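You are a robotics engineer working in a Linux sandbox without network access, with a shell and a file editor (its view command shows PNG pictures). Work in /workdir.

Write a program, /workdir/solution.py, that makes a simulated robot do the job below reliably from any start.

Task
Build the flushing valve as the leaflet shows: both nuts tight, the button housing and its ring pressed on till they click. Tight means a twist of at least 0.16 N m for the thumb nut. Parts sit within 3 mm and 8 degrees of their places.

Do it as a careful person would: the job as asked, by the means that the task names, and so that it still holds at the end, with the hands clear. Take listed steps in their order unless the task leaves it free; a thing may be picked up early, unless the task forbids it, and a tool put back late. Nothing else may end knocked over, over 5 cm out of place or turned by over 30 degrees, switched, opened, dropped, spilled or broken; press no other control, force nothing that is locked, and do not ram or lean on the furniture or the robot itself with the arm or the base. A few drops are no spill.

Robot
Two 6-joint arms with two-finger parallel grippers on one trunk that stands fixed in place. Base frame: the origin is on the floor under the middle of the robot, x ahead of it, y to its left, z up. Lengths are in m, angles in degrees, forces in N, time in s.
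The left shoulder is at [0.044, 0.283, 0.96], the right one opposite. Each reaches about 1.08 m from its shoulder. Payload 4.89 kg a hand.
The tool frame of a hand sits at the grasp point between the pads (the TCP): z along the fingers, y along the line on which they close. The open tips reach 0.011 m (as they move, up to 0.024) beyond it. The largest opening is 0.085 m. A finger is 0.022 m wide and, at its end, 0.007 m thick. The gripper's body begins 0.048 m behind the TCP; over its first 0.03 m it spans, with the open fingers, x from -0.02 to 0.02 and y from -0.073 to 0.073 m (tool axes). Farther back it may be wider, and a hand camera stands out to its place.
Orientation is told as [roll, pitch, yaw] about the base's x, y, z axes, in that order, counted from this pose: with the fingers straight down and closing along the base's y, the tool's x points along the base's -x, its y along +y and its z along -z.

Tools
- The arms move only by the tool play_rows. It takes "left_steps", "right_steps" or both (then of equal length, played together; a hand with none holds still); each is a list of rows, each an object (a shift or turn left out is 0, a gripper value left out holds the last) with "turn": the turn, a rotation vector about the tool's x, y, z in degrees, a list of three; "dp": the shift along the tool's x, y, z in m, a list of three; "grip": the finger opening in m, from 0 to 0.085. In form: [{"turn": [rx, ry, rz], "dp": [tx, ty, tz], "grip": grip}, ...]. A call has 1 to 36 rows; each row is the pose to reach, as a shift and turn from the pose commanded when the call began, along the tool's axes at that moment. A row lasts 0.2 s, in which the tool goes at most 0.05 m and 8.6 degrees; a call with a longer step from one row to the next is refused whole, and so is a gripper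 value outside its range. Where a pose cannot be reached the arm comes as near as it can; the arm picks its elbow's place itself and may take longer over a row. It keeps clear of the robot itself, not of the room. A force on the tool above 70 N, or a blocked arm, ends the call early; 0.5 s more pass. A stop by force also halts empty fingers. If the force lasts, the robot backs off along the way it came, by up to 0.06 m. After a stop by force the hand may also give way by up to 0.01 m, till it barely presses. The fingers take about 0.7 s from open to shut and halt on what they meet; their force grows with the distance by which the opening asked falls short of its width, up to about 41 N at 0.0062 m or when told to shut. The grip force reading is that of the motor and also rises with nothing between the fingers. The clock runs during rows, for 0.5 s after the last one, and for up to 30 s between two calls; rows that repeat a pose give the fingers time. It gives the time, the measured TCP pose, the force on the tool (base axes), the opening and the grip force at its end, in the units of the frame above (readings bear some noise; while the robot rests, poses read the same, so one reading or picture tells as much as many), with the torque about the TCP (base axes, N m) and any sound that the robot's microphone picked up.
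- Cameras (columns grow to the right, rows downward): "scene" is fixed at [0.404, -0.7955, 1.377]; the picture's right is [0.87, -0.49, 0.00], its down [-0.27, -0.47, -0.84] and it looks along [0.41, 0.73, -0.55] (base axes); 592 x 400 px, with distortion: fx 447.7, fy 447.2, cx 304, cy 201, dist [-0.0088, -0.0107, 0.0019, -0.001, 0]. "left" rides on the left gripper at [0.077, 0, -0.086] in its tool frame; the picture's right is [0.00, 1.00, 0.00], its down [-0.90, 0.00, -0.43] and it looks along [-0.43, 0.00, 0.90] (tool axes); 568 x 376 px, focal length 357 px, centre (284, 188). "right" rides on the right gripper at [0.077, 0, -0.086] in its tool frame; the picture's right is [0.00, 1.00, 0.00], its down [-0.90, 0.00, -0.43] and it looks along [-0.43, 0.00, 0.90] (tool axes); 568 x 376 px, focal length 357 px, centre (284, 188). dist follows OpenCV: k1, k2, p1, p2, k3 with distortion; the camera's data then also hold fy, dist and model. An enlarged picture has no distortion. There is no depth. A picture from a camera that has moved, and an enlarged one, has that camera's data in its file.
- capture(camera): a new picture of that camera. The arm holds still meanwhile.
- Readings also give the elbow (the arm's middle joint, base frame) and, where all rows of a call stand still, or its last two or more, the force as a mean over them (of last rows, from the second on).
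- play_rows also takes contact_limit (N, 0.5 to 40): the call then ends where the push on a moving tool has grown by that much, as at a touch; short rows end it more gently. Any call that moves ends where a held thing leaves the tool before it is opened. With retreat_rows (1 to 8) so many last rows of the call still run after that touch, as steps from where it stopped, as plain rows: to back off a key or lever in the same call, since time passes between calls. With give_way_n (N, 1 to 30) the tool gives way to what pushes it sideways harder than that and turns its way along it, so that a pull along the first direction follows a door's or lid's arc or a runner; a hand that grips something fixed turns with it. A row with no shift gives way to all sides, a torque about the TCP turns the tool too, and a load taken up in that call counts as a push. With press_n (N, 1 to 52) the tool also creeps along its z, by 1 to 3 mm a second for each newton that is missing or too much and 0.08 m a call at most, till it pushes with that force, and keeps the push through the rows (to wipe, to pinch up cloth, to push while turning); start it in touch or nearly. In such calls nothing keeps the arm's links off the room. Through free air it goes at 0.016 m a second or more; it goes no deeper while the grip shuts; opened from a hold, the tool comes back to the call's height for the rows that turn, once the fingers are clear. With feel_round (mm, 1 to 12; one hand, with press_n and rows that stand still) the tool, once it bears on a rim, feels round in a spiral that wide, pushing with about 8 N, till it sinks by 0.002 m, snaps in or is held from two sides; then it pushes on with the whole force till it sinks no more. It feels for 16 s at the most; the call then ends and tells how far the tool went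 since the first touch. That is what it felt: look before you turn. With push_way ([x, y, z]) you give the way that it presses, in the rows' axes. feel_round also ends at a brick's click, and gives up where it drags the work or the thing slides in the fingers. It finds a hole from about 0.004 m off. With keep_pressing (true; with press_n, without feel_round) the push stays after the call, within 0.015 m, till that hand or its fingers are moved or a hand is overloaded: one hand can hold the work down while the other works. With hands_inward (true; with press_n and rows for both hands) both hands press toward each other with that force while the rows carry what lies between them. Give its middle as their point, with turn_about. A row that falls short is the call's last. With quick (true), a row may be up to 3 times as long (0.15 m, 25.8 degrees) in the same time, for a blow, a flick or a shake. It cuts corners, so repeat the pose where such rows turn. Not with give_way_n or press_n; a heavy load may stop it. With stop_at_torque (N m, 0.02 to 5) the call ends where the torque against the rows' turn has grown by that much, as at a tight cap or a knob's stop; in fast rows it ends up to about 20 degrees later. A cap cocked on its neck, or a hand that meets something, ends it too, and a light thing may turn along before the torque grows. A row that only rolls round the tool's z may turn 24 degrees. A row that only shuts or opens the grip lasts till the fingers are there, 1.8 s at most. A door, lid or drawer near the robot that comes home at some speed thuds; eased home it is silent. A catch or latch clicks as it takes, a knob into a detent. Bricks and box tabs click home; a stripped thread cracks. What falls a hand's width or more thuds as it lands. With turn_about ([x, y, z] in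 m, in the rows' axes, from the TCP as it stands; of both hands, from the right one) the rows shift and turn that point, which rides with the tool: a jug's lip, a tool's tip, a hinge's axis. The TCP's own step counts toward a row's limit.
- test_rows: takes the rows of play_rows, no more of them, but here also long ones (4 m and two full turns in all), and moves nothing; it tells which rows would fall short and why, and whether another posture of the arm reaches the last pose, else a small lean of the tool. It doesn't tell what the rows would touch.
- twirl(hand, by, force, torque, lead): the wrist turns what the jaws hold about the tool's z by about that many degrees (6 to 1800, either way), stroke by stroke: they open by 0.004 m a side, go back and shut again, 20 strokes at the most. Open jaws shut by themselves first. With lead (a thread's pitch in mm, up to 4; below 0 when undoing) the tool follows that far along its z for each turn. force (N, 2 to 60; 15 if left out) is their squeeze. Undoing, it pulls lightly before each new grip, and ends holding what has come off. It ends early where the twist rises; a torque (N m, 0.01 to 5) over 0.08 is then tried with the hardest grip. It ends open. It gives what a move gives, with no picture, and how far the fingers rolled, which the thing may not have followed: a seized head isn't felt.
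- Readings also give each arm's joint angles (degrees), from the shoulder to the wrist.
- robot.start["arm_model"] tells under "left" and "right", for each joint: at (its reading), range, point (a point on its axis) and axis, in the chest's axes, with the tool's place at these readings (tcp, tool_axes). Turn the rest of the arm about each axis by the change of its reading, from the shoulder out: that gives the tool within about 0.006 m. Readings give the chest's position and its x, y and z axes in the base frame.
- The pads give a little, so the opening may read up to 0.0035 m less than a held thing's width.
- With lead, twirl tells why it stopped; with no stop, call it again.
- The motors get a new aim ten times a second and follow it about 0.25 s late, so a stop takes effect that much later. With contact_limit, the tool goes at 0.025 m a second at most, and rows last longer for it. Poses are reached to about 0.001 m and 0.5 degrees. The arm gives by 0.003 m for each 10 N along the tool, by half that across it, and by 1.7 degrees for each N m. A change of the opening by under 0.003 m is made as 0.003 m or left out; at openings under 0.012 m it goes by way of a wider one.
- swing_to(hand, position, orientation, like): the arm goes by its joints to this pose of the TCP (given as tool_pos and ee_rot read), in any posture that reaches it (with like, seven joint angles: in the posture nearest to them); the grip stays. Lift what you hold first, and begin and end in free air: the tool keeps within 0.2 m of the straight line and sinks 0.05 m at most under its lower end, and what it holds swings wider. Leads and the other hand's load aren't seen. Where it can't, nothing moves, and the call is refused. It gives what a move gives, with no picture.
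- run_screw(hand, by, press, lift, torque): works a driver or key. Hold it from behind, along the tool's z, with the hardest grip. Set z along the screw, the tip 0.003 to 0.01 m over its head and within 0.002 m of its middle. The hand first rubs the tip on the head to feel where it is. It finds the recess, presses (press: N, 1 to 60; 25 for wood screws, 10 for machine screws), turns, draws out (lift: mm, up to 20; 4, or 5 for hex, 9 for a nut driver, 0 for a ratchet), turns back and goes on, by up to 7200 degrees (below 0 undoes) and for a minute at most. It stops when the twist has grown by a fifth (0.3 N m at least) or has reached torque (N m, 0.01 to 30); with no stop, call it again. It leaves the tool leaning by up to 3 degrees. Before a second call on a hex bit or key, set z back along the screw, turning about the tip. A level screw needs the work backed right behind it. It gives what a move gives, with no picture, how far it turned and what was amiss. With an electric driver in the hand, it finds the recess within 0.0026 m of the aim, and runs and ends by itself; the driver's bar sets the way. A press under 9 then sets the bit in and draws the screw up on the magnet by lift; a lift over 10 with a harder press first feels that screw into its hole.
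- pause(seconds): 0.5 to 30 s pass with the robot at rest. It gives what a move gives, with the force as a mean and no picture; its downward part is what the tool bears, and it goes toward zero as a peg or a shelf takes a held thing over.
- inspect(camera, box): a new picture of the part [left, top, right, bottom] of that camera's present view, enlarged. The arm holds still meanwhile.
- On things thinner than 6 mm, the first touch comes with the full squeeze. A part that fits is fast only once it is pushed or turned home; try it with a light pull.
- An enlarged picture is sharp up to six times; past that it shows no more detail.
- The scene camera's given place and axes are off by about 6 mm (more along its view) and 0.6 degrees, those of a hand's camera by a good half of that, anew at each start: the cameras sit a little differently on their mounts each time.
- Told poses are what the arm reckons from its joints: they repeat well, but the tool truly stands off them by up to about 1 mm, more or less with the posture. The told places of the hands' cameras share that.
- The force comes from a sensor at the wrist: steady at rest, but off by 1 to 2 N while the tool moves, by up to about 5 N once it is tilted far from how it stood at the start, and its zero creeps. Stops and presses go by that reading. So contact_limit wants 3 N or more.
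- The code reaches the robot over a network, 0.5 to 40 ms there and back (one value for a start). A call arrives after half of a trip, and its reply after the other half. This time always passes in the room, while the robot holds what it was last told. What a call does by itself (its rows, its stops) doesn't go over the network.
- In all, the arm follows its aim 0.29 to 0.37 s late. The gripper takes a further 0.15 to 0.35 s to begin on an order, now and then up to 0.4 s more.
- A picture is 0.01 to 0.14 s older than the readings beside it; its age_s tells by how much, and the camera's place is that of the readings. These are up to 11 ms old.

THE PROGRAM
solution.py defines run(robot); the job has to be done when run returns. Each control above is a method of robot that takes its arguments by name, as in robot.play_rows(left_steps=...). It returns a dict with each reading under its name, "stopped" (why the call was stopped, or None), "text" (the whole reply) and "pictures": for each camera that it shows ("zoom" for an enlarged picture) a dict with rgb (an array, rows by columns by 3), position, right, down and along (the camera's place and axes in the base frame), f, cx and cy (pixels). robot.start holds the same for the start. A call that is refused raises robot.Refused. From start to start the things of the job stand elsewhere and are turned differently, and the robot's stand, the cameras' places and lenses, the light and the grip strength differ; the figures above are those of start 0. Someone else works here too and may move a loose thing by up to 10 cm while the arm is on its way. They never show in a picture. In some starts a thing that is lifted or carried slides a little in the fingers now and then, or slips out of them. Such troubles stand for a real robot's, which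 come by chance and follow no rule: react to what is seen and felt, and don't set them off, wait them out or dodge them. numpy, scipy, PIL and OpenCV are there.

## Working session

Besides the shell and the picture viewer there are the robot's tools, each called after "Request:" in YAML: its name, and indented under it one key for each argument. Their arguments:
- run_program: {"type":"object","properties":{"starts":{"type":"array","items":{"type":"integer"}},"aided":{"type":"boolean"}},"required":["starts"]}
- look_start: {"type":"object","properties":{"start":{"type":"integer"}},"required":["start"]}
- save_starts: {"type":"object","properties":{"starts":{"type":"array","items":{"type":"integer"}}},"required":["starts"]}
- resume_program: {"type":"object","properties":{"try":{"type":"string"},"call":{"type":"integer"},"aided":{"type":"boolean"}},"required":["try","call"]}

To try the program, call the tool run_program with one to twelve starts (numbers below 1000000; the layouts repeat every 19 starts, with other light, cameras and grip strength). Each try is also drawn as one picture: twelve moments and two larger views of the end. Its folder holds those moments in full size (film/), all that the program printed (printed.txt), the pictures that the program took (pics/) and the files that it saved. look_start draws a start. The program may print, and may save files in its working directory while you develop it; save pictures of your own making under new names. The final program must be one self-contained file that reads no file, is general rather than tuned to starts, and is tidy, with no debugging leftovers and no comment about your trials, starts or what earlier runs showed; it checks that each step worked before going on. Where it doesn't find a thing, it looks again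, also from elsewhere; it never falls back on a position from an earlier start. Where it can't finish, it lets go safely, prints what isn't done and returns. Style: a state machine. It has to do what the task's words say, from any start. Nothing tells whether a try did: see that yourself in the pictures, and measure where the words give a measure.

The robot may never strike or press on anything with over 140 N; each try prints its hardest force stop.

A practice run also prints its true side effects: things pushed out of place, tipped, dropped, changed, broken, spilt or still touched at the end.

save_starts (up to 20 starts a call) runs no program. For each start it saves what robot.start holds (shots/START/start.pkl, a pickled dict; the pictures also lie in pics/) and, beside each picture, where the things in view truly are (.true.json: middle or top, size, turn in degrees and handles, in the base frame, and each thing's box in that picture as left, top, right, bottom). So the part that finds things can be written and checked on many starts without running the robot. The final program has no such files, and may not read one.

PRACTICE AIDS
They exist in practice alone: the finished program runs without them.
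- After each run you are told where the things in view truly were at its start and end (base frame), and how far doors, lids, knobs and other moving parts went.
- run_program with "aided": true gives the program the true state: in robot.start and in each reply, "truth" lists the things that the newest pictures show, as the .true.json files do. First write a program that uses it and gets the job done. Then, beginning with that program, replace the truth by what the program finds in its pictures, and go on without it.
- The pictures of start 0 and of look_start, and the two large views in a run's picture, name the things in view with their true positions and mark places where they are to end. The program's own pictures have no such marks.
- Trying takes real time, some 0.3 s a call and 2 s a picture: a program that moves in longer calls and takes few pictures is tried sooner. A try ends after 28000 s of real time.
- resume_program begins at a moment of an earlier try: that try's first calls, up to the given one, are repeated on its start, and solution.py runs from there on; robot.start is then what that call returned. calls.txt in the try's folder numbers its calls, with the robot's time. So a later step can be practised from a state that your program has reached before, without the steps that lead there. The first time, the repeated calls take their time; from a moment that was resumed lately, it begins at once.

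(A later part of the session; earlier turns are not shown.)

```bash
cd /workdir && cat src/e_arm.py src/f_survey.py
```

```text
# ---------------------------------------------------------------- the arms

class Setback(Exception):
    """A step did not work; the state machine looks again and tries anew."""


class Link:
    """The robot, its newest readings, and how many clicks it has heard."""

    def __init__(self, robot):
        self.robot, self.readings, self.clicks = robot, dict(robot.start), 0

    def call(self, control, **arguments):
        try:
            reply = getattr(self.robot, control)(**arguments)
        except self.robot.Refused as refusal:
            raise Setback(f"{control} was refused: {refusal}") from refusal
        self.readings.update(reply)
        self.clicks += any(sound in str(reply.get("heard")) for sound in ("snap", "click"))
        return reply


@dataclass
class Posture:
    """What an arm has to do to reach a tool pose."""
    stretch: float
    heading: float
    roll: float
    bones: list


class Arm:
    UPPER_ARM, FOREARM, WRIST_OFFSET, WRIST, HAND = 0.425, 0.392, 0.134, 0.100, 0.242
    MAX_STRETCH, MAX_ROLL = 0.808, 168
    ROW_SHIFT, ROW_TURN, ROWS = 0.042, 7.5, 20

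    def __init__(self, link, side):
        self.link, self.side = link, side
        self.sign = 1 if side == "left" else -1
        self.shoulder = np.add(link.readings["chest position"], link.readings["arm_model"][side]["point"][0])
        self.wide = link.readings["pictures"][side]
        self.mount = CAMERA_MOUNT
        self.table_z = TABLE_Z
        self.calibrated_from = np.inf
        self.rest = pose(self.shoulder + [0.38, 0.08 * self.sign, 0.12], DOWN)

    def _read(self, name):
        return np.array(self.link.readings[f"{self.side}_{name}"], float)

    @property
    def tool(self):
        return pose(self._read("tool_pos"), Rotation.from_euler("xyz", self._read("ee_rot"), degrees=True).as_matrix() @ DOWN)

    @property
    def gap(self):
        return float(self._read("finger_gap"))

    @property
    def force(self):
        return self._read("contact_force")

    def distance_to(self, point):
        return norm((point - self.shoulder)[:2])

    def posture(self, tool):
        wrist = tool[:3, 3] - self.HAND * tool[:3, 2]
        offset = np.degrees(np.arcsin(min(1, self.WRIST_OFFSET / self.distance_to(wrist))))
        arm_heading = heading(wrist - self.shoulder) + self.sign * offset
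        ahead, inward = direction(arm_heading), direction(arm_heading - 90 * self.sign)
        link = unit(np.cross(tool[:3, 2], np.cross(EZ, ahead)))
        knuckle = wrist - self.WRIST * link
        forearm_end = knuckle - self.WRIST_OFFSET * inward
        stretch = norm(forearm_end - self.shoulder)
        along = (forearm_end - self.shoulder) / stretch
        out = min(self.UPPER_ARM, (stretch ** 2 + self.UPPER_ARM ** 2 - self.FOREARM ** 2) / (2 * stretch))
        elbow = self.shoulder + along * out + np.cross(along, np.cross(EZ, ahead)) * np.sqrt(self.UPPER_ARM ** 2 - out ** 2)
        roll = np.degrees(np.arctan2(np.cross(link, tool[:3, 0]) @ tool[:3, 2], -link @ tool[:3, 0]))
        bones = [(tool[:3, 3] - 0.19 * tool[:3, 2], wrist), (wrist, knuckle), (knuckle, forearm_end), (forearm_end, elbow)]
        return Posture(stretch, arm_heading, roll, bones)

    def reaches(self, tool, spare=0.0):
        posture = self.posture(tool)
        return (0.25 < posture.stretch < self.MAX_STRETCH - spare and abs(posture.roll) < self.MAX_ROLL
                and abs(tool[:3, 2] @ direction(posture.heading + 90)) < 0.88)

    def drawn_in(self, tool):
        """The pose, drawn toward the shoulder as far as it takes to reach it."""
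        inward = -direction(heading(tool[:3, 3] - self.shoulder))
        while self.posture(tool).stretch > self.MAX_STRETCH - 0.004 and self.distance_to(tool[:3, 3]) > 0.4:
            tool = shifted(tool, 0.005 * inward)
        return tool

    def column(self, tool, rise):
        """Poses from this one upward, drawn in where the arm would not reach them."""
        return [self.drawn_in(shifted(tool, z * EZ)) for z in np.linspace(0, rise, 2 + int(rise / 0.04))]

    def clearance(self, tool, gap, obstacles):
        """The least distance from the hand and the forearm to the obstacles and the table, up to 0.03 m."""
        boxes = np.vstack([finger_boxes(gap), PALM_BOXES])
        corners, bones = box_corners(boxes), self.posture(tool).bones
        near = apply(inverse(tool), obstacles)
        near = near[np.all((near > corners.min(0) - 0.03) & (near < corners.max(0) + 0.03), axis=1)]
        tall = obstacles[obstacles[:, 2] > np.min(bones, axis=(0, 1))[2] - 0.09]
        return min(0.03, box_distance(near, boxes),
                   apply(tool, box_corners(PALM_BOXES))[:, 2].min() - self.table_z,
                   np.min(bones, axis=(0, 1))[2] - 0.06 - self.table_z,
                   *(segment_distance(tall, a, b) - 0.06 for a, b in bones))

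    def line(self, start, end, shift=ROW_SHIFT, twist=ROW_TURN):
        """Poses along the straight way from start to end; the wrist rolls the way round that it can."""
        (yaw, lean), (end_yaw, end_lean) = yaw_and_lean(start[:3, :3]), yaw_and_lean(end[:3, :3])
        before, after = self.posture(start), self.posture(end)
        about = after.heading - before.heading + after.roll - before.roll
        spin = about + wrapped(end_yaw - yaw - about)
        way = end[:3, 3] - start[:3, 3]
        count = int(max(norm(way) / shift, (abs(spin) + norm(end_lean - lean)) / twist)) + 1
        return [pose(start[:3, 3] + way * share, tool_axes(yaw + spin * share, lean + (end_lean - lean) * share))
                for share in np.arange(1, count + 1) / count]

    def play(self, rows, **options):
        return self.link.call("play_rows", **{f"{self.side}_steps": rows}, **options)

    def move(self, *goals, shift=ROW_SHIFT, gap=None, **options):
        """Goes straight from goal to goal; tells whether it got to the last without being stopped."""
        steps = [step for start, end in zip((self.tool, *goals), goals) for step in self.line(start, end, shift)]
        for first in range(0, len(steps), self.ROWS):
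            back = inverse(self.tool)
            rows = [{"dp": (back @ step)[:3, 3].tolist(), "turn": turn_vector((back @ step)[:3, :3]).tolist()}
                    for step in steps[first:first + self.ROWS]]
            if gap is not None:
                rows = [dict(row, grip=float(gap)) for row in rows]
            if self.play(rows, **options)["stopped"]:
                return False
        return True

    def go(self, *goals, **options):
        """A move that nothing should stop."""
        if not self.move(*goals, **options):
            raise Setback(f"the {self.side} arm was stopped: {self.link.readings['stopped']}")
        if norm((self.tool - goals[-1])[:3, 3]) > 0.01:
            raise Setback(f"the {self.side} arm fell short")

    def pause(self, seconds=0.5):
        self.link.call("pause", seconds=seconds)

    def settle_at(self, goal, tolerance=0.25 * MM):
        """Goes to a goal close by and takes out what the arm falls short."""
        for _ in range(3):
            arrived = self.move(goal, shift=0.02)
            if not arrived or norm((self.tool - goal)[:3, 3]) < tolerance:
                break
        return arrived

    def grip(self, gap):
        self.play([{"grip": float(np.clip(gap, 0, OPEN))}])

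    def push(self, force):
        self.play([{}] * 12, press_n=force)

    def _shot(self, picture, held):
        tool = self.tool
        blockers = [Body(finger_shape(self.gap), tool)] + list(held)
        return Shot(picture, tool @ self.mount, blockers)

    def capture(self):
        return self._shot(self.link.call("capture", camera=self.side)["pictures"][self.side], ())

    def zoom(self, points, border, held=()):
        """An enlarged picture of the part of the view that shows the points and a border (m) round them."""
        wide = self.wide
        size = np.array(wide["rgb"].shape[1::-1])
        own = apply(inverse(self.tool @ self.mount), points)
        depth = np.maximum(own[:, 2:], 0.02)
        pixels = wide["f"] * own[:, :2] / depth + [wide["cx"], wide["cy"]]
        low = np.clip((pixels - wide["f"] * border / depth).min(0), 0, size)
        high = np.clip((pixels + wide["f"] * border / depth).max(0), 0, size)
        half = size / 2 * np.clip(((high - low) / size).max(), 0.17, 1)
        middle = np.clip((low + high) / 2, half, size - half)
        box = [int(round(edge)) for edge in (*(middle - half), *(middle + half))]
        return self._shot(self.link.call("inspect", camera=self.side, box=box)["pictures"]["zoom"], held)


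# ---------------------------------------------------------------- finding things on the table

class Colour(IntEnum):
    UNSEEN, WOOD, PLAIN, RED, GREEN, BLUE, YELLOW = range(7)


COLOURS = {"base": Colour.PLAIN, "seal": Colour.RED, "pipe": Colour.PLAIN, "large float": Colour.BLUE,
           "small float": Colour.GREEN, "bridge": Colour.PLAIN, "nut": Colour.YELLOW, "housing": Colour.PLAIN,
           "small button": Colour.GREEN, "large button": Colour.BLUE, "ring": Colour.PLAIN}
# The turn after which a part looks the same again; the others are round.
PERIODS = {"base": 180, "bridge": 180, "small button": 360, "large button": 360}
MIDDLES = {kind: (points.min(0) + points.max(0)) / 2 for kind, points in SURFACES.items()}
# The tilts about its own y at which a part that has fallen may lie.
TIPPED = {"base": (), "seal": (180,), "pipe": (93, 180), "large float": (90,), "small float": (90,), "bridge": (),
          "nut": (90, 180), "housing": (85, 180), "small button": (90, -90, 180), "large button": (90, -90, 180),
          "ring": (90, 180)}
FARTHEST_X = 1.16


def resting(kind, spot, axes):
    """The pose of a part that rests on the table with these axes and its middle over the spot."""
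    return pose(spot - axes @ MIDDLES[kind] * [1, 1, 0] - (SHAPES[kind].outline @ axes[2]).min() * EZ, axes)


class Part(Body):
    def __init__(self, kind, where):
        super().__init__(SHAPES[kind], where)
        self.kind = kind

    @property
    def place(self):
        return self.pose[:3, 3]

    @property
    def middle(self):
        return apply(self.pose, MIDDLES[self.kind])

    @property
    def top(self):
        return self.outline[:, 2].max()

    @property
    def foot(self):
        return self.outline[:, 2].min()

    @property
    def surface(self):
        return apply(self.pose, SURFACES[self.kind])

    @property
    def lies(self):
        return 30 < tilt(self.pose) < 150

    def turns(self, step, within=180):
        """The turns about the vertical, in steps of so many degrees, that make it look different."""
        within = min(within, 180 if self.lies else PERIODS.get(self.kind, 0) / 2)
        return step * np.arange(-(within // step), within // step + 1)

    def find(self, shot, window, turns, others):
        """The best fit within the window (m) and these turns of where the part is thought to be."""
        guesses = [turned_about(self.pose, self.middle, turn(EZ, angle)) for angle in turns]
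        standing = (5, 5, 3, 0.4, 0.4, 5 if self.kind in PERIODS else 0.1)
        return match(shot, self.shape, guesses, window, standing if tilt(self.pose) < 0.1 else ANY_WAY, others)

    def take_pose(self, fit, table_z):
        """Takes the pose of the fit, made to rest on the table if it nearly does."""
        self.pose = fit.pose
        if self.foot < table_z + 4.5 * MM:
            self.pose = shifted(self.pose, fit.sight * (table_z - self.foot) / fit.sight[2])
            if tilt(self.pose) < 2.5:
                self.pose = fit.standing_at(table_z)
        if self.lies and self.kind not in PERIODS:
            self.pose = pose(self.place, turn(EZ, heading(self.pose[:3, 2])) @ turn(EY, tilt(self.pose)))


def footprint(*outlines):
    """The convex outline, seen from above, round all these points."""
    return cv2.convexHull(np.vstack(outlines)[:, :2].astype(np.float32))


def distance_from(area, points):
    return min(-cv2.pointPolygonTest(area, (float(x), float(y)), True) for x, y in footprint(points)[:, 0])


def evenly(points, count):
    return points[np.linspace(0, len(points) - 1, min(count, len(points))).astype(int)]


class View:
    """A wide picture of the table with its pixels sorted by colour, as against the colour of the wood."""

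    def __init__(self, shot):
        self.shot = shot
        red, green, blue = cv2.split(cv2.GaussianBlur(shot.rgb.astype(np.float32), (0, 0), 1.0) + 8)
        redness, yellowness = np.log(red / green), np.log(green / blue)
        woody = (redness > 0.03) & (yellowness > 0.2) & (green > 60)
        woody |= not woody.any()
        redness, yellowness, light = (a - np.median(a[woody]) for a in (redness, yellowness, np.log(green)))
        self.colours = np.select(
            [redness > 0.45, (redness < -0.55) & (yellowness < -0.5), redness < -0.55, yellowness > 0.3,
             (yellowness < -0.15) | (light < -1)],
            [Colour.RED, Colour.BLUE, Colour.GREEN, Colour.YELLOW, Colour.PLAIN], Colour.WOOD).astype(np.uint8)
        for body in shot.blockers:
            self.blot_out(body, Colour)

    def blot_out(self, body, colours=None):
        """Marks what the body covers as unseen; what has another colour than a part may be a thing lying on it."""
        covered = np.zeros_like(self.colours)
        for solid in body.shape.solids:
            pixels = self.shot.project(apply(body.pose, solid.outline))
            hull = cv2.convexHull(np.rint(np.clip(pixels, -9999, 9999)).astype(np.int32))
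            cv2.polylines(cv2.fillConvexPoly(covered, hull, 1), [hull], True, 1, 7)
        colours = colours or (Colour.WOOD, Colour.PLAIN, COLOURS[body.kind])
        self.colours[(covered > 0) & np.isin(self.colours, list(colours))] = Colour.UNSEEN

    def at(self, image, points):
        """The image's values where the points show, and 0 for those outside the picture."""
        pixels = np.rint(self.shot.project(points)).astype(int)
        inside = self.shot.shows(pixels)
        return image[pixels[..., 1] * inside, pixels[..., 0] * inside] * inside

    def patches(self):
        """Masks of the patches that are not wood, a little widened and with their holes filled."""
        labels, count = ndimage.label(ndimage.binary_dilation(self.colours > Colour.WOOD, np.ones((5, 5))))
        return [ndimage.binary_fill_holes(labels == label) for label in range(1, count + 1) if (labels == label).sum() > 150]

    def likeness(self, patch, points, places):
        """How well a thing with these surface points suits the patch at each place: all on it, with wood all round."""
        rim = footprint(points)[:, 0]
        rim = evenly(np.vstack([np.linspace(a, b, 1 + int(norm(b - a) / MM)) for a, b in zip(rim, np.roll(rim, 1, 0))]), 24)
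        outward = unit(rim - rim.mean(0))
        far_side = (places - self.shot.eye)[:, :2] @ outward.T > 0
        rim = places[:, None] + np.pad(rim + 0.011 * outward, ((0, 0), (0, 1)))
        rim[..., 2] += far_side * min(points[:, 2].max(), 0.035)
        on = np.where(patch, 1, 0.7 * (self.colours == Colour.UNSEEN))
        round_it = np.where(patch, 0, np.where(self.colours == Colour.WOOD, 1, 0.8))
        return self.at(on, places[:, None] + evenly(points, 60)).mean(1) ** 2 * self.at(round_it, rim).mean(1)

    def suspects(self, patch, kinds, tipped):
        """The parts that the patch may show, standing and if need be tipped, each where it suits the patch best."""
        pixels = np.bincount(self.colours[patch], minlength=len(Colour))
        spots = Table.GRID[self.at(patch, Table.GRID)]
        spots = spots[spots[:, 0] < FARTHEST_X]
        kinds = [kind for kind in kinds if pixels[COLOURS[kind]] > (0.25 * patch.sum() if COLOURS[kind] == Colour.PLAIN else 30)]
        for kind in kinds if len(spots) else ():
            for angle in (0, *TIPPED[kind]) if tipped else (0,):
                part, trials = Part(kind, pose(axes=turn(EY, angle))), []
                for yaw in part.turns(15):
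                    where = resting(kind, np.zeros(3), turn(EZ, yaw) @ turn(EY, angle))
                    marks = self.likeness(patch, apply(where, SURFACES[kind]), spots)
                    trials.append((marks.max(), shifted(where, spots[marks.argmax()])))
                mark, part.pose = max(trials, key=lambda trial: trial[0])
                if mark > 0.55:
                    yield part


class Table:
    """A map of where the views show bare wood, and of the large things, like the leaflet, that stand on it."""
    CELL = 0.005
    GRID = np.stack(np.meshgrid(np.arange(0.45, 1.30, CELL), np.arange(-0.85, 0.85, CELL), TABLE_Z, indexing="ij"), -1)[:, :, 0]

    def __init__(self, views, parts):
        for view, part in product(views, parts):
            view.blot_out(part)
        seen = np.array([view.at(view.colours, self.GRID) for view in views])
        wood = ndimage.binary_opening((seen == Colour.WOOD).sum(0) > (seen > Colour.WOOD).sum(0), iterations=2)
        top = np.zeros(wood.shape, np.uint8)
        cv2.fillConvexPoly(top, cv2.convexHull(np.argwhere(wood)[:, ::-1].astype(np.int32)), 1)
        other = ndimage.binary_opening((seen > Colour.WOOD).any(0) & ~wood & (top > 0), iterations=2)
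        self.room = ndimage.distance_transform_edt((top > 0) & ~other) * self.CELL
        large = ndimage.binary_opening(other, np.ones((13, 13)))
        sides = self.GRID[large & ~ndimage.binary_erosion(large)][::2]
        self.obstacles = np.vstack([sides + z * EZ for z in np.arange(0.01, 0.3, 0.02)])

    def spots(self, near, within, margin):
        """Spots with this much of the table round them, the nearest first."""
        spots = self.GRID[::3, ::3][self.room[::3, ::3] > margin]
        distances = norm((spots - near)[:, :2])
        return list(spots[np.argsort(distances)][:(distances < within).sum()])
```

```bash
cd /workdir && cat src/g_plan.py
```

```text
# ---------------------------------------------------------------- the leaflet's steps, and ways to hold the parts

ANY_YAW = tuple(range(0, 360, 15))


@dataclass(frozen=True)
class Grip:
    """The hand's yaws against the part and, in mm: the width between the pads, the height of the finger tips
    over the part's foot, the pads' middle along the part's x, how much wider the fingers come down,
    by how much a soft part gives in the grip, and how much farther the hand reaches along its fingers."""
    yaws: tuple
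    width: float
    tips: float
    x: float = 0
    spare: float = 18
    gives: float = 0
    deeper: float = 0

    @property
    def opening(self):
        return (self.width + self.spare) * MM

    def in_hand(self, yaw, lean):
        """The part's pose in the tool's frame. The hand leans about the line on which it closes,
        by over 90 degrees if it comes from the part's foot; the pads then grip with their leading corner."""
        axes, sine = tool_axes(yaw) @ turn(EY, lean), np.sin(np.radians(lean))
        corner = -7.7 * np.sin(np.radians(2 * lean))
        over_tips = corner * sine + 11 * abs(sine) * (1 if abs(lean) <= 90 else -1)
        on_finger = np.array([corner * MM, 0, finger_tip(self.width * MM) - self.deeper * MM])
        return inverse(pose(np.array([self.x, 0, self.tips + over_tips]) * MM - axes @ on_finger, axes))


# A part is fitted with its first grip; the others only serve to move it on the table.
GRIPS = {
    "seal": [Grip(ANY_YAW, 26, 5.5, gives=8)],
    "pipe": [Grip(ANY_YAW, 30, 83)],
    "large float": [Grip(ANY_YAW, 54, 18)],
    "small float": [Grip(ANY_YAW, 46, 4)],
    "bridge": [Grip((0, 180), 48, 1.5), Grip((90, 270), 46.7, 1.5, 34.6, 8), Grip((90, 270), 46.7, 1.5, -34.6, 8)],
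    "nut": [Grip(ANY_YAW, 24.5, 8.5)],
    "housing": [Grip(ANY_YAW, 49, 22)],
    "small button": [Grip((90, 270), 15.4, 12, 12.2), Grip((0, 180), 39, 6, 6)],
    "large button": [Grip((0, 180), 39.8, 12, -7), Grip((90, 270), 23.4, 6, -8.2)],
    "ring": [Grip(ANY_YAW, 56, 1.5)],
}
# For parts that have fallen over: the width, the stretch (z) along which it can be gripped, and the x of that.
PINCHES = {"seal": (56, 0, 3, 0), "pipe": (30, 60, 75, 0), "large float": (54, 10, 24, 0), "small float": (46, 5, 15, 0),
           "nut": (24.5, 6, 14, 0), "housing": (49, 22, 32, 0), "ring": (56, 2, 10, 0),
           "small button": (38.5, 4, 20, 5), "large button": (39.8, 4, 20, 0)}
# Flat parts fall upright by themselves when they are let go at this tilt.
SELF_RIGHTING = {"seal": 62, "ring": 55}


def pinch(kind, lean):
    width, low, high, x = PINCHES[kind]
    return Grip((0, 180) if kind in PERIODS else ANY_YAW, width, low if abs(lean) <= 90 else high, x,
                gives=GRIPS[kind][0].gives, deeper=5)


@dataclass(frozen=True)
class Step:
    """A part, what it is aimed at and, in mm in the base's frame: the height at which its foot meets that,
    the height and the x of its seat, how near to the seat it has to get in the fingers, how far over the seat
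    it is let go, by how much it keeps aside (x) down to which height, and, if it has to click,
    the gap and the height at which the finger tips press it."""
    kind: str
    guide: str
    entry: float
    z: float
    x: float = 0
    near: float = 4
    drop: float = 0
    aside: tuple = None
    press: tuple = None

    @property
    def seat(self):
        return pose(np.array([self.x, 0, self.z]) * MM)


STEPS = [
    Step("seal", "pin", 82, 30, near=12),
    Step("pipe", "pin", 82, 44, near=12),
    Step("large float", "pipe", 157, 56, near=60, drop=20),
    Step("small float", "pipe", 157, 90, near=45),
    Step("bridge", "base", 159, 135),
    Step("nut", "stud", 159, 145, x=45, near=11),
    Step("nut", "stud", 159, 145, x=-45, near=11),
    Step("housing", "pipe", 157, 145, near=10, press=(0, 171)),
    Step("small button", "housing", 181, 171, x=0.4, aside=(-3.5, 173.5)),
    Step("large button", "housing", 195, 171, x=-0.2, aside=(-1.5, 185)),
    Step("ring", "housing", 195, 171, near=9, press=(44, 186)),
]
FINISHED_VALVE = np.vstack([SURFACES["base"]] + [apply(step.seat, SURFACES[step.kind]) for step in STEPS])


@dataclass
class Hold:
    """An arm's hold on a part: its pose in the tool's frame, and by how much the camera misjudges its place there."""
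    arm: Arm
    part: Part
    grip: Grip
    in_hand: np.ndarray
    misjudged: np.ndarray = 0

    def tool_for(self, where):
        """The tool's pose that puts the part at this pose."""
        return where @ inverse(self.in_hand)

    def depth(self, where):
        """How far the fingers reach down below the top of the part at this pose."""
        return Part(self.part.kind, where).top - lowest_finger(self.tool_for(where), self.grip.width * MM)

    def keep_off_table(self, where):
        """Takes the grip higher if the fingers would touch the table with the part at this pose."""
        tool = self.tool_for(where)
        short = Part(self.part.kind, where).foot + MM - lowest_finger(tool, self.grip.width * MM)
        self.in_hand = inverse(shifted(tool, max(0, short) * EZ)) @ where
        return self

    def is_handy(self, where):
        """Whether the pads stand level and the hand over the table with the part at this pose."""
        _, across, along = self.tool_for(where)[2, :3]
        return abs(across) < 0.35 and along < -0.25


def backed_off(tool):
    return shifted(tool, -0.09 * tool[:3, 2])


def first(options):
    return next(filter(None, options), None)


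# ---------------------------------------------------------------- what stands on the table, and plans made from it

class Bench:
    BUILD_RADIUS, PICK_RADIUS = 0.85, 0.90
    LEANS = (0, 15, 30, 45, 60)
    SWING_LENGTH = 0.135

    def __init__(self, arms):
        self.arms = arms
        self.table = None
        self.base, self.loose, self.fitted = None, [], []

    @property
    def valve(self):
        return [self.base] + self.fitted if self.base else []

    @property
    def valve_top(self):
        return max(part.top for part in self.valve)

    def parts(self, but=()):
        return [part for part in self.valve + self.loose if part not in but]

    def obstacles(self, but=()):
        large = self.table.obstacles if self.table else np.zeros((0, 3))
        return np.vstack([large] + [part.surface for part in self.parts(but)])

    def move_valve(self, base_pose):
        change = base_pose @ inverse(self.base.pose)
        for part in self.valve:
            part.pose = level(change @ part.pose)

    def set_base(self, found):
        """Puts the valve where the base was found, the same way round as before; gives its parts."""
        self.base = self.base or found
        flipped = found.pose[:3, 0] @ self.base.pose[:3, 0] < 0
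        self.move_valve(found.pose @ pose(axes=turn(EZ, 180 * flipped)))
        return self.valve

    def nominal(self, step):
        """Where the step's guide stands if it is dead in line with the base."""
        return self.base.pose @ pose(step.x * MM * EX * (step.guide == "stud"))

    def guide(self, step):
        """The body at which the part of this step is aimed."""
        if step.guide in RODS:
            return Body(RODS[step.guide], self.nominal(step))
        return next(part for part in self.valve if part.kind == step.guide)

    def builders(self, spot, spare=0.0):
        """The arms that can build the valve at this spot."""
        return [arm for arm in self.arms if arm.distance_to(spot) <= self.BUILD_RADIUS - spare]

    def room_to_come_down(self, hold, where, obstacles):
        """How much room the open hand has on its way down to the part at this pose; below zero if out of reach."""
        arm, tool = hold.arm, hold.tool_for(where)
        if not (hold.is_handy(where) and arm.reaches(tool, 0.002)
                and arm.reaches(shifted(tool, (hold.depth(where) + 5 * MM) * EZ), 0.002)):
            return -1.0
        return min(arm.clearance(step, hold.grip.opening, obstacles) for step in arm.column(tool, 0.2))

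    def holds(self, part, where, arms, grip, lean, obstacles):
        """Yields the holds by which the part can be taken up at this pose, the easiest first."""
        def strain(hold):
            posture = hold.arm.posture(hold.tool_for(where))
            return abs(posture.roll) + 1000 * posture.stretch

        holds = [Hold(arm, part, grip, grip.in_hand(yaw, lean)) for arm in arms for yaw in grip.yaws]
        tight = []
        for hold in sorted((hold.keep_off_table(where) for hold in holds if hold.is_handy(where)), key=strain):
            room = self.room_to_come_down(hold, where, obstacles)
            if room > 18 * MM:
                yield hold
            elif room > 4 * MM:
                tight.append((room, hold))
        yield from (hold for _, hold in sorted(tight, key=lambda entry: -entry[0]))

    def hold_to_fit(self, part, where, base_spot, step=None):
        """An upright hold by which an arm that builds can take the part and carry it to this step's seat;
        without a step, one that it can use however far the valve has grown."""
        if tilt(where) > 30:
            return None
        obstacles = self.obstacles(but=[part])
        if step is None:
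            valve = apply(shifted(self.base.pose, base_spot - self.base.place), FINISHED_VALVE)
            obstacles = np.vstack([self.obstacles(but=[part, *self.valve]), valve])
        holds = self.holds(part, where, self.builders(base_spot), GRIPS[part.kind][0], 0, obstacles)
        return next((hold for hold in holds if step is None or self.way_in(hold, step)), None)

    def standing_holds(self, part):
        """Yields holds on a standing part that lean as little as may be, each with the axes to set it down with."""
        for leans, grip in product((self.LEANS[:-1], self.LEANS[-1:]), GRIPS[part.kind]):
            for lean in leans:
                for hold in islice(self.holds(part, part.pose, self.arms, grip, lean, self.obstacles(but=[part])), 4):
                    yield hold, np.eye(3)

    def tipping_holds(self, part, where, angles):
        """Yields holds on a fallen part, each with axes at one of these tilts to set it down with."""
        obstacles = self.obstacles(but=[part])
        for angle in angles:
            halfway = (angle + tilt(where)) / 2
            for lean in (sign * (halfway + off) for off in (10, -10, 0, 20, -20, 5, -5) for sign in (1, -1)):
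                for hold in islice(self.holds(part, where, self.arms, pinch(part.kind, lean), lean, obstacles), 3):
                    axes = turn(hold.in_hand[1, :3], -np.sign(lean) * angle)
                    there = resting(part.kind, self.base.place, axes)
                    tool = hold.keep_off_table(there).tool_for(there)
                    if hold.is_handy(there) and apply(tool, box_corners(PALM_BOXES))[:, 2].min() > there[2, 3] - 0.02:
                        yield hold, axes

    def righting_holds(self, part, where):
        """Yields holds that stand a fallen part up or, if it is upside down, get it a good way there."""
        angles = (0,) if tilt(where) < 120 else (SELF_RIGHTING.get(part.kind, 90),)
        return self.tipping_holds(part, where, angles if part.kind in PINCHES else ())

    def hold_to_shift(self, part, base_spot, step=None):
        """A hold and a pose to which it can shift the part, if there are any. A fallen part is righted on the way,
        or else first brought to where that can be done."""
        holds = self.standing_holds(part) if tilt(part.pose) <= 30 else chain(
            self.righting_holds(part, part.pose),
            self.tipping_holds(part, part.pose, [90 * round(tilt(part.pose) / 90)] * (part.kind in PINCHES)))
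        for hold, axes in holds:
            where = self.free_place(hold, axes, base_spot, step)
            if where is not None:
                return hold, where
        return None

    def neighbours(self, part):
        near = [other for other in self.loose if other is not part and distance_from(footprint(part.outline), other.outline) < 0.08]
        return sorted(near, key=lambda other: norm(other.place - part.place))

    def way_in(self, hold, step):
        """The part's pose at its seat that leaves the hand most room, and a tool pose from which to aim at it."""
        arm, obstacles, ways = hold.arm, self.obstacles(but=[hold.part]), []
        radius = norm(hold.part.shape.outline[:, :2]).max()
        asides = [(0.02, 0.075, 0), (0.02, -0.075, 0)] if step.kind == "bridge" else [(radius + 0.012, 0, 0)]
        for yaw in range(0, 360, PERIODS.get(step.kind, 15)):
            seat = self.base.pose @ step.seat @ pose(axes=turn(EZ, yaw))
            seated = shifted(hold.tool_for(seat), step.drop * MM * EZ)
            over = shifted(hold.tool_for(seat), (self.valve_top + 0.018 - seat[2, 3]) * EZ)
            lookouts = [shifted(over, -(over[:3, :3] @ aside) * [1, 1, 0]) for aside in asides]
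            lookouts = [lookout for lookout in lookouts if arm.reaches(lookout)]
            if lookouts and arm.reaches(seated) and arm.reaches(over):
                room = arm.clearance(seated, (hold.grip.width + 8) * MM, obstacles)
                ways.append((min(room, 0.008) - 1e-5 * abs(arm.posture(seated).roll), room, seat, lookouts[0]))
        ways = [way for way in ways if way[1] > 0.5 * MM]
        return max(ways, key=lambda way: way[0])[2:] if ways else None

    def base_way(self, spot):
        """The area that the base sweeps on its way to the spot."""
        return footprint(self.base.outline, self.base.outline + spot - self.base.place)

    def in_the_way(self, spot):
        if norm(spot - self.base.place) < 5 * MM:
            return []
        way = self.base_way(spot)
        return [part for part in self.loose if distance_from(way, part.outline) < 0.02]

    def base_spot(self):
        """The spot within reach where building the valve takes the fewest extra moves."""
        def cost(spot):
            builders, blocking = self.builders(spot, 0.012), self.in_the_way(spot)
            far = [part for part in self.loose if part not in blocking
                   and all(arm.distance_to(part.place) > self.PICK_RADIUS for arm in builders)]
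            way = norm(spot - self.base.place)
            return len(blocking) + len(far) + (way > 0) + 5 * way

        spots = [spot for spot in self.table.spots(self.base.place, 0.25, margin=0.09) if self.builders(spot, 0.012)]
        spots += [self.base.place] * bool(self.builders(self.base.place))
        if not spots:
            raise Setback("the table has no spot for the base within reach")
        return min(spots, key=cost)

    def free_place(self, hold, axes, base_spot, step=None):
        """A pose near by, with these axes but for the yaw, at which the held part is out of the way
        and handy for an arm that builds."""
        part, builders = hold.part, self.builders(base_spot)
        radius = norm((apply(resting(part.kind, np.zeros(3), axes), part.shape.outline))[:, :2]).max()
        areas = [(footprint(other.outline), 0.03) for other in self.loose if other is not part]
        areas += [(self.base_way(base_spot), 0.03), (footprint(self.base.outline + base_spot - self.base.place), 0.05)]
        areas += [(footprint(part.middle[None] + np.eye(3) * MM), 0.03 - radius)]
        margin = radius + (0.03 if tilt(part.pose) < 30 else 0.09)
        obstacles = self.obstacles(but=[part])
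        spots = (spot for spot in self.table.spots(part.middle, 0.6, margin)
                 if any(arm.distance_to(spot) < self.PICK_RADIUS - 0.02 for arm in builders)
                 and hold.arm.distance_to(spot) < max(self.PICK_RADIUS, hold.arm.distance_to(part.middle))
                 and all(distance_from(area, spot[None]) > radius + berth for area, berth in areas))
        unturned = heading(hold.tool_for(part.pose)[:3, 1]) - heading(axes @ hold.in_hand[1, :3])
        for spot, yaw in product(islice(spots, 0, 200, 7), (0, 30, -30, 60, -60, 90, -90, 135, -135, 180)):
            where = resting(part.kind, spot, turn(EZ, unturned + yaw) @ axes)
            if self.room_to_come_down(hold, where, obstacles) > 0.008 and self.is_handy(part, where, base_spot, step):
                return where
        return None

    def is_handy(self, part, where, base_spot, step):
        """Whether a hand can go on with the part once it is let go at this pose."""
        if tilt(where) > 75:
            return bool(first(self.righting_holds(part, where)))
        return bool(self.hold_to_fit(part, level(where, TABLE_Z), base_spot, step))

    def post_shift(self, hold, spot):
        """How far to draw the held post to get the base to the spot; the base swings round behind it."""
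        post = self.base.pose[:3, 0] * hold.grip.x * MM
        way = shift = (spot - self.base.place) * [1, 1, 0]
        for _ in range(3):
            off = np.radians(wrapped(heading(post) - heading(shift)))
            off = 2 * np.arctan(np.tan(off / 2) * np.exp(-norm(shift) / self.SWING_LENGTH))
            shift = way + POST_X * direction(heading(shift) + np.degrees(off)) - post
        return shift

    def base_hold(self, spot):
        """The roomiest hold on a post by which the base can be drawn to the spot, if there is one."""
        own, others = self.obstacles(but=self.loose), self.obstacles(but=self.valve)
        marked = []
        for arm, x, yaw, lean in product(self.arms, (45, -45), ANY_YAW, (30, 45, 60)):
            grip = Grip((yaw,), 14, 55, x, 16, deeper=5)
            hold = Hold(arm, self.base, grip, grip.in_hand(yaw, lean))
            start = hold.tool_for(self.base.pose)
            end, before = shifted(start, self.post_shift(hold, spot)), backed_off(start)
            if all(arm.reaches(tool, 0.005) for tool in (before, start, end)):
                but_post = own[(norm((own - apply(self.base.pose, x * MM * EX))[:, :2]) > 8 * MM) | (own[:, 2] > start[2, 3] + 0.02)]
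                room = min([arm.clearance(tool, grip.opening, but_post) for tool in arm.line(before, start, 0.03)]
                           + [arm.clearance(tool, grip.opening, own) for tool in arm.column(before, 0.2)]
                           + [arm.clearance(tool, grip.opening, others)
                              for tool in [*arm.column(before, 0.2), start, *arm.line(start, end), *arm.column(backed_off(end), 0.2)]])
                if room > 4 * MM:
                    leading = unit(spot - self.base.place) @ self.base.pose[:3, 0] * np.sign(x)
                    marked.append((min(room, 0.012) + 0.005 * leading - 1e-4 * lean - 0.02 * arm.posture(start).stretch, hold))
        return max(marked, key=lambda entry: entry[0])[1] if marked else None
```

```bash
cd /workdir && head -c 29000 src/h_job.py
```

```text
# ---------------------------------------------------------------- the state machine

class State(Enum):
    SURVEY = auto()
    PLAN = auto()
    CALIBRATE = auto()
    DRAW_BASE = auto()
    PICK = auto()
    SET_DOWN = auto()
    AIM = auto()
    INSERT = auto()
    TIGHTEN = auto()
    PRESS = auto()
    CHECK = auto()
    RECOVER = auto()
    FINISH = auto()


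class Job:
    SETBACKS_PER_STEP = 6
    GOOD_SUPPORT = 0.5
    SURVEY_HEIGHT = 1.10
    # Where the left hand looks from (x, y, yaw), in two rounds; the right hand mirrors it.
    SURVEY_ROUNDS = (((0.62, 0.45, 0), (0.80, 0.45, 0), (0.80, 0.14, 0), (0.62, 0.14, 0)),
                     ((0.55, 0.60, 0), (0.85, 0.55, -40), (0.84, 0.30, -50), (0.72, 0.02, 0), (0.55, 0.28, 0)))
    # The hand's roll, the camera's distance and the hand's lean for the views of the base.
    CALIBRATION_VIEWS = ((0, 0.25, 0), (0, 0.30, -15), (-70, 0.33, 0), (-140, 0.25, 0), (-70, 0.27, 25),
                         (0, 0.33, 0), (70, 0.27, 25), (140, 0.32, 0), (70, 0.25, 0))
    NUT_TORQUE, NUT_PITCH = 0.22, 1.25

    def __init__(self, robot):
        self.link = Link(robot)
        self.arms = [Arm(self.link, side) for side in ("left", "right")]
        self.bench = Bench(self.arms)
        self.setbacks = Counter()
        self.surveyed, self.base_spot = False, None
        self.hold, self.holding = None, False
        self.set_down_at, self.seat, self.jams = None, None, 0

    @property
    def step(self):
        return STEPS[len(self.bench.fitted)]

    def run(self, state=State.SURVEY):
        while state:
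            try:
                state = getattr(self, state.name.lower())()
            except Setback as setback:
                print(f"{state.name.lower()}: {setback}")
                self.setbacks[len(self.bench.fitted)] += 1
                worn_out = self.setbacks[len(self.bench.fitted)] > self.SETBACKS_PER_STEP
                state = None if state is State.FINISH else State.FINISH if worn_out else State.RECOVER

    # ---- moving and looking

    def carried(self, arm):
        """What the arm has in its fingers, as a list."""
        if not (self.holding and self.hold.arm is arm):
            return []
        self.hold.part.pose = arm.tool @ self.hold.in_hand
        return [self.hold.part]

    def travel(self, arm, goal, gap=None):
        """Rises over all that stands near the way, crosses, comes down to the goal and comes to rest."""
        for other in self.arms:
            if other is not arm and goal is not arm.rest and norm((other.tool - other.rest)[:3, 3]) > 0.02:
                self.travel(other, other.rest)
        start, carried = arm.tool, self.carried(arm)
        points = np.vstack([box_corners(finger_boxes(arm.gap if gap is None else min(gap, arm.gap))), box_corners(PALM_BOXES)]
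                           + [apply(self.hold.in_hand, part.shape.outline) for part in carried])
        hang = max(-(points @ tool[2, :3]).min() for tool in (start, goal))
        flat = np.array([1, 1, 0])
        tops = [part.top for part in self.bench.parts(but=carried)
                if segment_distance(part.outline * flat, start[:3, 3] * flat, goal[:3, 3] * flat + 1e-6) < 0.2]
        height = max(tops + [arm.table_z + 0.04]) + 0.016 + hang
        up, down = (arm.column(tool, max(0, height - tool[2, 3])) for tool in (start, goal))
        across = [arm.drawn_in(tool) for tool in arm.line(up[-1], down[-1], 0.12, 22)]
        if gap is not None and up[-1][2, 3] > start[2, 3] + 0.005:
            arm.go(*up[1:])
            up = []
        arm.go(*up[1:], *across, *down[-2::-1], shift=0.03 if carried else arm.ROW_SHIFT, gap=None if carried else gap)
        arm.pause()

    def locate(self, arm, part, window, turns=(0,)):
        """Fits a standing part in an enlarged picture, within the window (m) round where it is thought to be."""
        carried = self.carried(arm)
        fit = part.find(arm.zoom(part.outline, window, carried), window, turns, self.bench.parts(but=[part, *carried]))
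        if fit.support < self.GOOD_SUPPORT:
            raise Setback(f"the {part.kind} is not where it was")
        return fit

    def locate_valve(self, arm, window, turns=(0, 2, -2)):
        self.bench.move_valve(self.locate(arm, self.bench.base, window, turns).standing_at(arm.table_z))

    def identify(self, arm, view, wanted, known):
        """Yields the wanted parts that the view shows, each confirmed by its edges in an enlarged picture."""
        tried = set()
        while patches := [patch for patch in view.patches() if patch.tobytes() not in tried]:
            for patch in patches:
                tried.add(patch.tobytes())
                suspects = list(view.suspects(patch, +wanted))
                if suspects:
                    shot = arm.zoom(np.vstack([part.outline for part in suspects]), 0.02)
                    fits = [part.find(shot, 0.02, all_turns(part.kind, 60), known) for part in suspects]
                    part, fit = max(zip(suspects, fits), key=lambda pair: pair[1].support)
                    if fit.support > self.GOOD_SUPPORT + 0.1:
                        part.pose = fit.standing_at(arm.table_z)
                        yield part

    def measure_in_hand(self):
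        """Finds how the part sits in the fingers; it may have slid or swung between the pads."""
        hold, arm = self.hold, self.hold.arm
        part, tool = self.carried(arm)[0], arm.tool
        spread = (2, 0.7, 3, 0.7, 5, 3 if part.kind in PERIODS else 0.1)
        shot = arm.zoom(np.vstack([part.outline, part.outline - 0.015 * EZ]), 0.006)
        shape = part.shape
        if hold.grip.gives:
            shape = shape.squashed(hold.in_hand[1, :3], min(1, arm.gap / MM / hold.grip.width))
        pinch = apply(tool, EZ * (finger_tip(arm.gap) - 0.005))
        seen, fit = tool @ shifted(hold.in_hand, hold.misjudged), Match(tool)
        slides = np.arange(0, part.shape.outline[:, 2].max() - hold.grip.tips * MM, 0.004)
        for angle, slide in product((0, 8, -8, 16, -16, 25, -25), slides):
            guess = shifted(turned_about(seen, pinch, turn(tool[:3, 1], angle)), -slide * EZ)
            fit = max(fit, match(shot, shape, [guess], 0.008, spread, frame=tool[:3, :3], tries=1), key=lambda fit: fit.support)
            if fit.support > 0.85:
                break
        if fit.support < self.GOOD_SUPPORT + 0.15:
            raise Setback(f"the {part.kind} is not seen in the fingers")
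        hold.in_hand = shifted(inverse(tool) @ fit.pose, -hold.misjudged)

    def grips(self):
        """Whether the fingers stand as far apart as the part is wide."""
        return -5.5 - self.hold.grip.gives < self.hold.arm.gap / MM - self.hold.grip.width < 1.5

    def check_grip(self):
        if not self.grips():
            self.holding = False
            raise Setback(f"the {self.hold.part.kind} is not in the fingers")

    def let_go(self, spare, height):
        """Opens by this much (mm) and rises till the finger tips are over this height."""
        arm, gap = self.hold.arm, (self.hold.grip.width + spare) * MM
        self.carried(arm)
        arm.grip(gap)
        self.holding = False
        lowest = apply(arm.tool, box_corners(finger_boxes(gap)))[:, 2].min()
        arm.go(*arm.column(arm.tool, max(0.003, height - lowest))[1:], shift=0.02)

    def over_seat(self):
        """How far the held part is over its seat."""
        return self.carried(self.hold.arm)[0].place[2] - self.seat[2, 3]

    # ---- the states

    def survey(self):
        """Looks over the table from above till the base and all loose parts are found."""
        bench = self.bench
        wanted = Counter(["base"] + [step.kind for step in STEPS[len(bench.fitted):]])
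        found, views = [], []
        for stations in self.SURVEY_ROUNDS:
            for arm, (x, y, yaw) in product(self.arms, stations):
                self.travel(arm, arm.drawn_in(pose((x, arm.sign * y, self.SURVEY_HEIGHT), tool_axes(arm.sign * yaw))), OPEN)
                views.append(view := View(arm.capture()))
                for part in found:
                    view.blot_out(part)
                for part in self.identify(arm, view, wanted, found):
                    wanted[part.kind] -= 1
                    for new in bench.set_base(part) if part.kind == "base" else [part]:
                        found.append(new)
                        view.blot_out(new)
            if not +wanted:
                bench.loose = [part for part in found if part not in bench.valve]
                bench.table, self.base_spot, self.surveyed = Table(views, found), None, True
                return State.PLAN
        raise Setback(f"not found on the table: {', '.join(+wanted)}")

    def plan(self):
        """Chooses what to do next: clear the way for the base, draw it near, shift a part, or fit one."""
        bench = self.bench
        if len(bench.fitted) == len(STEPS):
            return State.FINISH
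        if not self.surveyed:
            return State.SURVEY
        if self.base_spot is None:
            self.base_spot = bench.base.place if bench.fitted and bench.builders(bench.base.place) else bench.base_spot()
        base_is_there = norm((self.base_spot - bench.base.place)[:2]) < 0.015 and bench.builders(bench.base.place)
        if base_is_there:
            self.base_spot = bench.base.place
        self.set_down_at, self.jams = None, 0
        return self.plan_for_next_part() if base_is_there else self.plan_for_base()

    def plan_for_base(self):
        bench = self.bench
        if blocking := bench.in_the_way(self.base_spot):
            return self.plan_to_shift(blocking)
        self.hold = bench.base_hold(self.base_spot)
        return self.with_true_camera(State.DRAW_BASE) if self.hold else self.plan_to_shift(bench.neighbours(bench.base))

    def plan_for_next_part(self):
        """Far and awkward parts are brought near first, while the valve is still low."""
        bench, spot = self.bench, self.base_spot
        awkward = (part for part in bench.loose if not bench.fitted and not bench.hold_to_fit(part, part.pose, spot))
        if shift := first(bench.hold_to_shift(part, spot) for part in awkward):
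            self.hold, self.set_down_at = shift
            return self.with_true_camera(State.PICK)
        parts = [part for part in bench.loose if part.kind == self.step.kind]
        self.hold = first(bench.hold_to_fit(part, part.pose, spot, self.step) for part in parts)
        return self.with_true_camera(State.PICK) if self.hold else self.plan_to_shift(parts, self.step)

    def plan_to_shift(self, parts, step=None):
        """Shifts one of these parts, or else a part that keeps the hands from them."""
        bench, spot = self.bench, self.base_spot
        shift = (first(bench.hold_to_shift(part, spot, step) for part in parts)
                 or first(bench.hold_to_shift(other, spot) for part in parts for other in bench.neighbours(part)))
        if not shift:
            raise Setback("no hand gets at what is needed next")
        self.hold, self.set_down_at = shift
        return self.with_true_camera(State.PICK)

    def with_true_camera(self, state):
        """That state, unless the hand's camera is yet to be calibrated, or can now be from nearer by."""
        arm = self.hold.arm
        can_do_better = arm.calibrated_from > Bench.BUILD_RADIUS >= arm.distance_to(self.bench.base.place)
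        return State.CALIBRATE if arm.calibrated_from == np.inf or can_do_better else state

    def calibrate(self):
        """Finds how the hand's camera sits on its mount, from views of the base from all round."""
        arm, bench, views = self.hold.arm, self.bench, []
        middle, ahead = apply(bench.base.pose, 0.07 * EZ), heading(bench.base.place - arm.shoulder)
        distance_to_base, obstacles = arm.distance_to(bench.base.place), bench.obstacles()
        for roll, distance, lean in self.CALIBRATION_VIEWS:
            axes = tool_axes(ahead + roll) @ turn(EY, lean) @ arm.mount[:3, :3]
            tool = pose(middle - distance * axes[:, 2], axes) @ inverse(arm.mount)
            tools = [turned_about(tool, middle, turn(direction(ahead - 90), tip)) for tip in range(0, 51, 10)]
            tools = [shifted(tool, max(0, bench.valve_top + 0.035 - tool[2, 3]) * EZ) for tool in tools]
            for tool in [tool for tool in tools if arm.reaches(tool, 0.004) and arm.clearance(tool, OPEN, obstacles) > 0.015][:1]:
                self.travel(arm, tool, OPEN)
                fit = self.locate(arm, bench.base, 0.015, (0, 2, -2))
                views.append((arm.tool, inverse(arm.tool @ arm.mount) @ fit.pose))
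                bench.move_valve(level(fit.pose))
        if len(views) >= 4:
            mount, found, miss = solve_mount(views, arm.mount, level(bench.base.pose, arm.table_z))
            if miss > 0.9 * MM:
                raise Setback("the views of the base don't agree")
            arm.mount, arm.table_z = mount, found[2, 3]
            bench.move_valve(level(found))
        arm.calibrated_from = distance_to_base
        return State.PLAN

    def draw_base(self):
        """Takes the base by a post and slides it to its spot."""
        bench, hold, arm = self.bench, self.hold, self.hold.arm
        self.travel(arm, shifted(backed_off(hold.tool_for(bench.base.pose)), 0.03 * EZ), OPEN)
        self.locate_valve(arm, 0.02)
        grasp = hold.tool_for(bench.base.pose)
        arm.go(backed_off(grasp), gap=hold.grip.opening)
        arm.go(grasp, contact_limit=4)
        arm.grip(0)
        gripped, start = self.grips(), arm.tool
        slid = gripped and arm.move(shifted(start, (self.base_spot - bench.base.place) * [1, 1, 0]), contact_limit=25)
        bench.move_valve(shifted(bench.base.pose, (arm.tool - start)[:3, 3] * [1, 1, 0]))
        arm.grip(hold.grip.opening)
        arm.go(backed_off(arm.tool), shift=0.02)
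        arm.go(shifted(arm.tool, 0.03 * EZ), gap=OPEN)
        arm.pause()
        if not slid:
            raise Setback("the base did not come along")
        self.locate_valve(arm, 0.02, np.arange(-45, 46, 3))
        return State.PLAN

    def pick(self):
        """Looks at the part from close by, comes down round it, looks again and takes it."""
        hold = self.hold
        arm, part = hold.arm, hold.part
        over = part.top - part.place[2] - hold.grip.tips * MM
        self.travel(arm, arm.drawn_in(shifted(hold.tool_for(part.pose), (over + 0.035) * EZ)), hold.grip.opening)
        part.pose = self.locate(arm, part, 0.02, (0, 8, -8) if part.kind in PERIODS else (0,)).standing_at(arm.table_z)
        arm.go(shifted(hold.tool_for(part.pose), (over + 0.006) * EZ))
        arm.go(hold.tool_for(part.pose), contact_limit=5)
        fit = self.locate(arm, part, 0.005)
        part.pose = fit.standing_at(arm.table_z)
        arm.settle_at(hold.tool_for(part.pose))
        hold.in_hand, hold.misjudged = inverse(arm.tool) @ part.pose, (fit.pose[:3, 3] - part.place) @ arm.tool[:3, :3]
        arm.grip(0)
        self.holding = True
        self.check_grip()
        arm.go(arm.drawn_in(shifted(arm.tool, 0.02 * EZ)), shift=0.01)
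        self.check_grip()
        return State.AIM if self.set_down_at is None else State.SET_DOWN

    def set_down(self):
        """Puts the held part on a free place of the table."""
        hold = self.hold
        arm, place = hold.arm, level(self.set_down_at, hold.arm.table_z)
        self.travel(arm, arm.drawn_in(shifted(hold.tool_for(place), 0.04 * EZ)))
        for _ in range(2):
            self.check_grip()
            with suppress(Setback):
                self.measure_in_hand()
            if self.carried(arm)[0].place[2] > arm.table_z + 0.005:
                there = hold.tool_for(place)
                arm.move(shifted(there, 0.012 * EZ), shifted(there, -0.003 * EZ), shift=0.003, contact_limit=4)
            if self.carried(arm)[0].place[2] < arm.table_z + 0.005:
                break
        else:
            raise Setback(f"the {hold.part.kind} met something over the table")
        self.let_go(hold.grip.spare, hold.part.top + 0.03)
        arm.pause()
        hold.part.pose = self.locate(arm, hold.part, 0.01).standing_at(arm.table_z)
        return State.PLAN

    def aim(self):
        """Measures the part in the fingers and its seat from one and the same pose beside the seat."""
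        hold, bench, step, arm = self.hold, self.bench, self.step, self.hold.arm
        for _ in range(3):
            way = bench.way_in(hold, step)
            if way is None:
                raise Setback(f"the {step.kind} can't be fitted as it is held")
            seat_on_base, lookout = inverse(bench.base.pose) @ way[0], way[1]
            self.travel(arm, lookout)
            self.check_grip()
            self.measure_in_hand()
            self.locate_valve(arm, 0.012)
            if angle_between(self.carried(arm)[0].pose[:3, 2], EZ) < 2:
                break
        self.seat, guide = bench.base.pose @ seat_on_base, bench.guide(step)
        if guide is not bench.base:
            shot = arm.zoom(guide.outline[guide.outline[:, 2] > guide.outline[:, 2].max() - 0.02], 0.006, self.carried(arm))
            fit = match(shot, guide.shape, [guide.pose], 0.002, (1, 1, 1, 0.05, 0.05, 0.1),
                        [part for part in bench.fitted if part is not guide])
            if fit.support < self.GOOD_SUPPORT:
                raise Setback(f"the {step.guide} is not seen clearly")
            self.seat = shifted(self.seat, (fit.standing_at(guide.pose[2, 3]) - bench.nominal(step))[:3, 3] * [1, 1, 0])
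        return State.INSERT

    def insert(self):
        """Brings the part over its seat and lowers it till it gets there or bears on something."""
        arm, step = self.hold.arm, self.step
        seated = self.hold.tool_for(self.seat)
        aside, in_line_at = step.aside or (0, step.entry)

        def at(height, x=0.0):
            return shifted(seated, self.bench.base.pose[:3, :3] @ [x, 0, height - step.z] * MM)

        arm.go(at(step.z + (arm.tool - seated)[2, 3] / MM, aside), shift=0.015)
        if arm.move(at(step.entry + 3, aside), contact_limit=5):
            arm.settle_at(at(step.entry + 3, aside))
            way = [at(in_line_at, aside), at(in_line_at)] if step.aside else []
            arm.move(*way, at(step.z + (step.drop or -2)), shift=0.003, contact_limit=5)
        self.check_grip()
        if self.over_seat() > step.near * MM:
            self.jams += 1
            print(f"insert: the {step.kind} caught on its way in")
            if self.jams < 3:
                return State.AIM
            raise Setback(f"the {step.kind} does not go in")
        if step.kind == "nut":
            return State.TIGHTEN
        return State.PRESS if step.press else State.CHECK

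    def tighten(self):
        """Runs the nut down its stud till the wrist feels the torque."""
        for _ in range(4):
            reply = self.link.call("twirl", hand=self.hold.arm.side, by=1800, force=15, torque=self.NUT_TORQUE, lead=self.NUT_PITCH)
            self.holding = False
            if "torque" in (reply["stopped"] or ""):
                return State.CHECK
        raise Setback("the nut does not get tight")

    def press(self):
        """Pushes the part on in the fingers and, if that isn't enough, with the finger tips, till it clicks."""
        hold, arm, (gap, height) = self.hold, self.hold.arm, self.step.press
        if arm.push(20):
            return State.CHECK
        height = arm.table_z + height * MM
        self.let_go(8, height + 0.024)
        arm.grip(gap * MM)
        tips_on_part = pose(np.append(self.seat[:2, 3], height + finger_tip(gap * MM)), tool_axes(yaw_and_lean(arm.tool[:3, :3])[0]))
        arm.settle_at(shifted(tips_on_part, (arm.tool - tips_on_part)[2, 3] * EZ))
        arm.move(tips_on_part, shift=0.004, contact_limit=5)
        clicked = arm.push(50) or arm.push(52)
        arm.go(shifted(tips_on_part, 0.03 * EZ), shift=0.01)
        if not clicked:
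            raise Setback(f"the {hold.part.kind} did not click")
        return State.CHECK

    def check(self):
        """Lets go, and looks whether the part sits in its place."""
        bench, arm, part = self.bench, self.hold.arm, self.hold.part
        height = max(bench.valve_top, self.seat[2, 3] + part.shape.outline[:, 2].max()) + 0.025
        self.let_go(8, height)
        part.pose = self.seat
        arm.go(shifted(arm.tool, 0.005 * EZ), gap=OPEN)
        arm.pause()
        fit = self.locate(arm, part, 0.003)
        part.pose = fit.standing_at(self.seat[2, 3])
        if norm(part.place - self.seat[:3, 3]) > 2.5 * MM or abs(fit.pose[2, 3] - self.seat[2, 3]) > 6 * MM:
            raise Setback(f"the {part.kind} is not in its place")
        bench.loose.remove(part)
        bench.fitted.append(part)
        return State.PLAN

    def recover(self):
        """Gets the hand clear and sets down what it still holds, so that all can be surveyed anew."""
        self.surveyed = False
        if not self.hold:
            return State.SURVEY
        arm = self.hold.arm
        self.holding = self.holding and self.grips()
        if self.holding:
            self.carried(arm)
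            self.set_down_at = self.bench.free_place(self.hold, self.base_spot)
            if self.set_down_at is None:
                raise Setback(f"there is no free place for the {self.hold.part.kind}")
            return State.SET_DOWN
        arm.grip(max(arm.gap, self.hold.grip.opening) if arm.gap > 5 * MM else arm.gap)
        arm.go(*arm.column(arm.tool, max(0.003, self.SURVEY_HEIGHT - 0.05 - arm.tool[2, 3]))[1:], shift=0.02)
        return State.SURVEY

    def finish(self):
        """Tells what isn't done, puts down what is still held, and draws both hands back."""
        if undone := [step.kind for step in STEPS[len(self.bench.fitted):]]:
            print("Not done:", ", ".join(undone))
        for arm in self.arms:
            self.travel(arm, arm.rest)
        return None


def run(robot):
    Job(robot).run()
```

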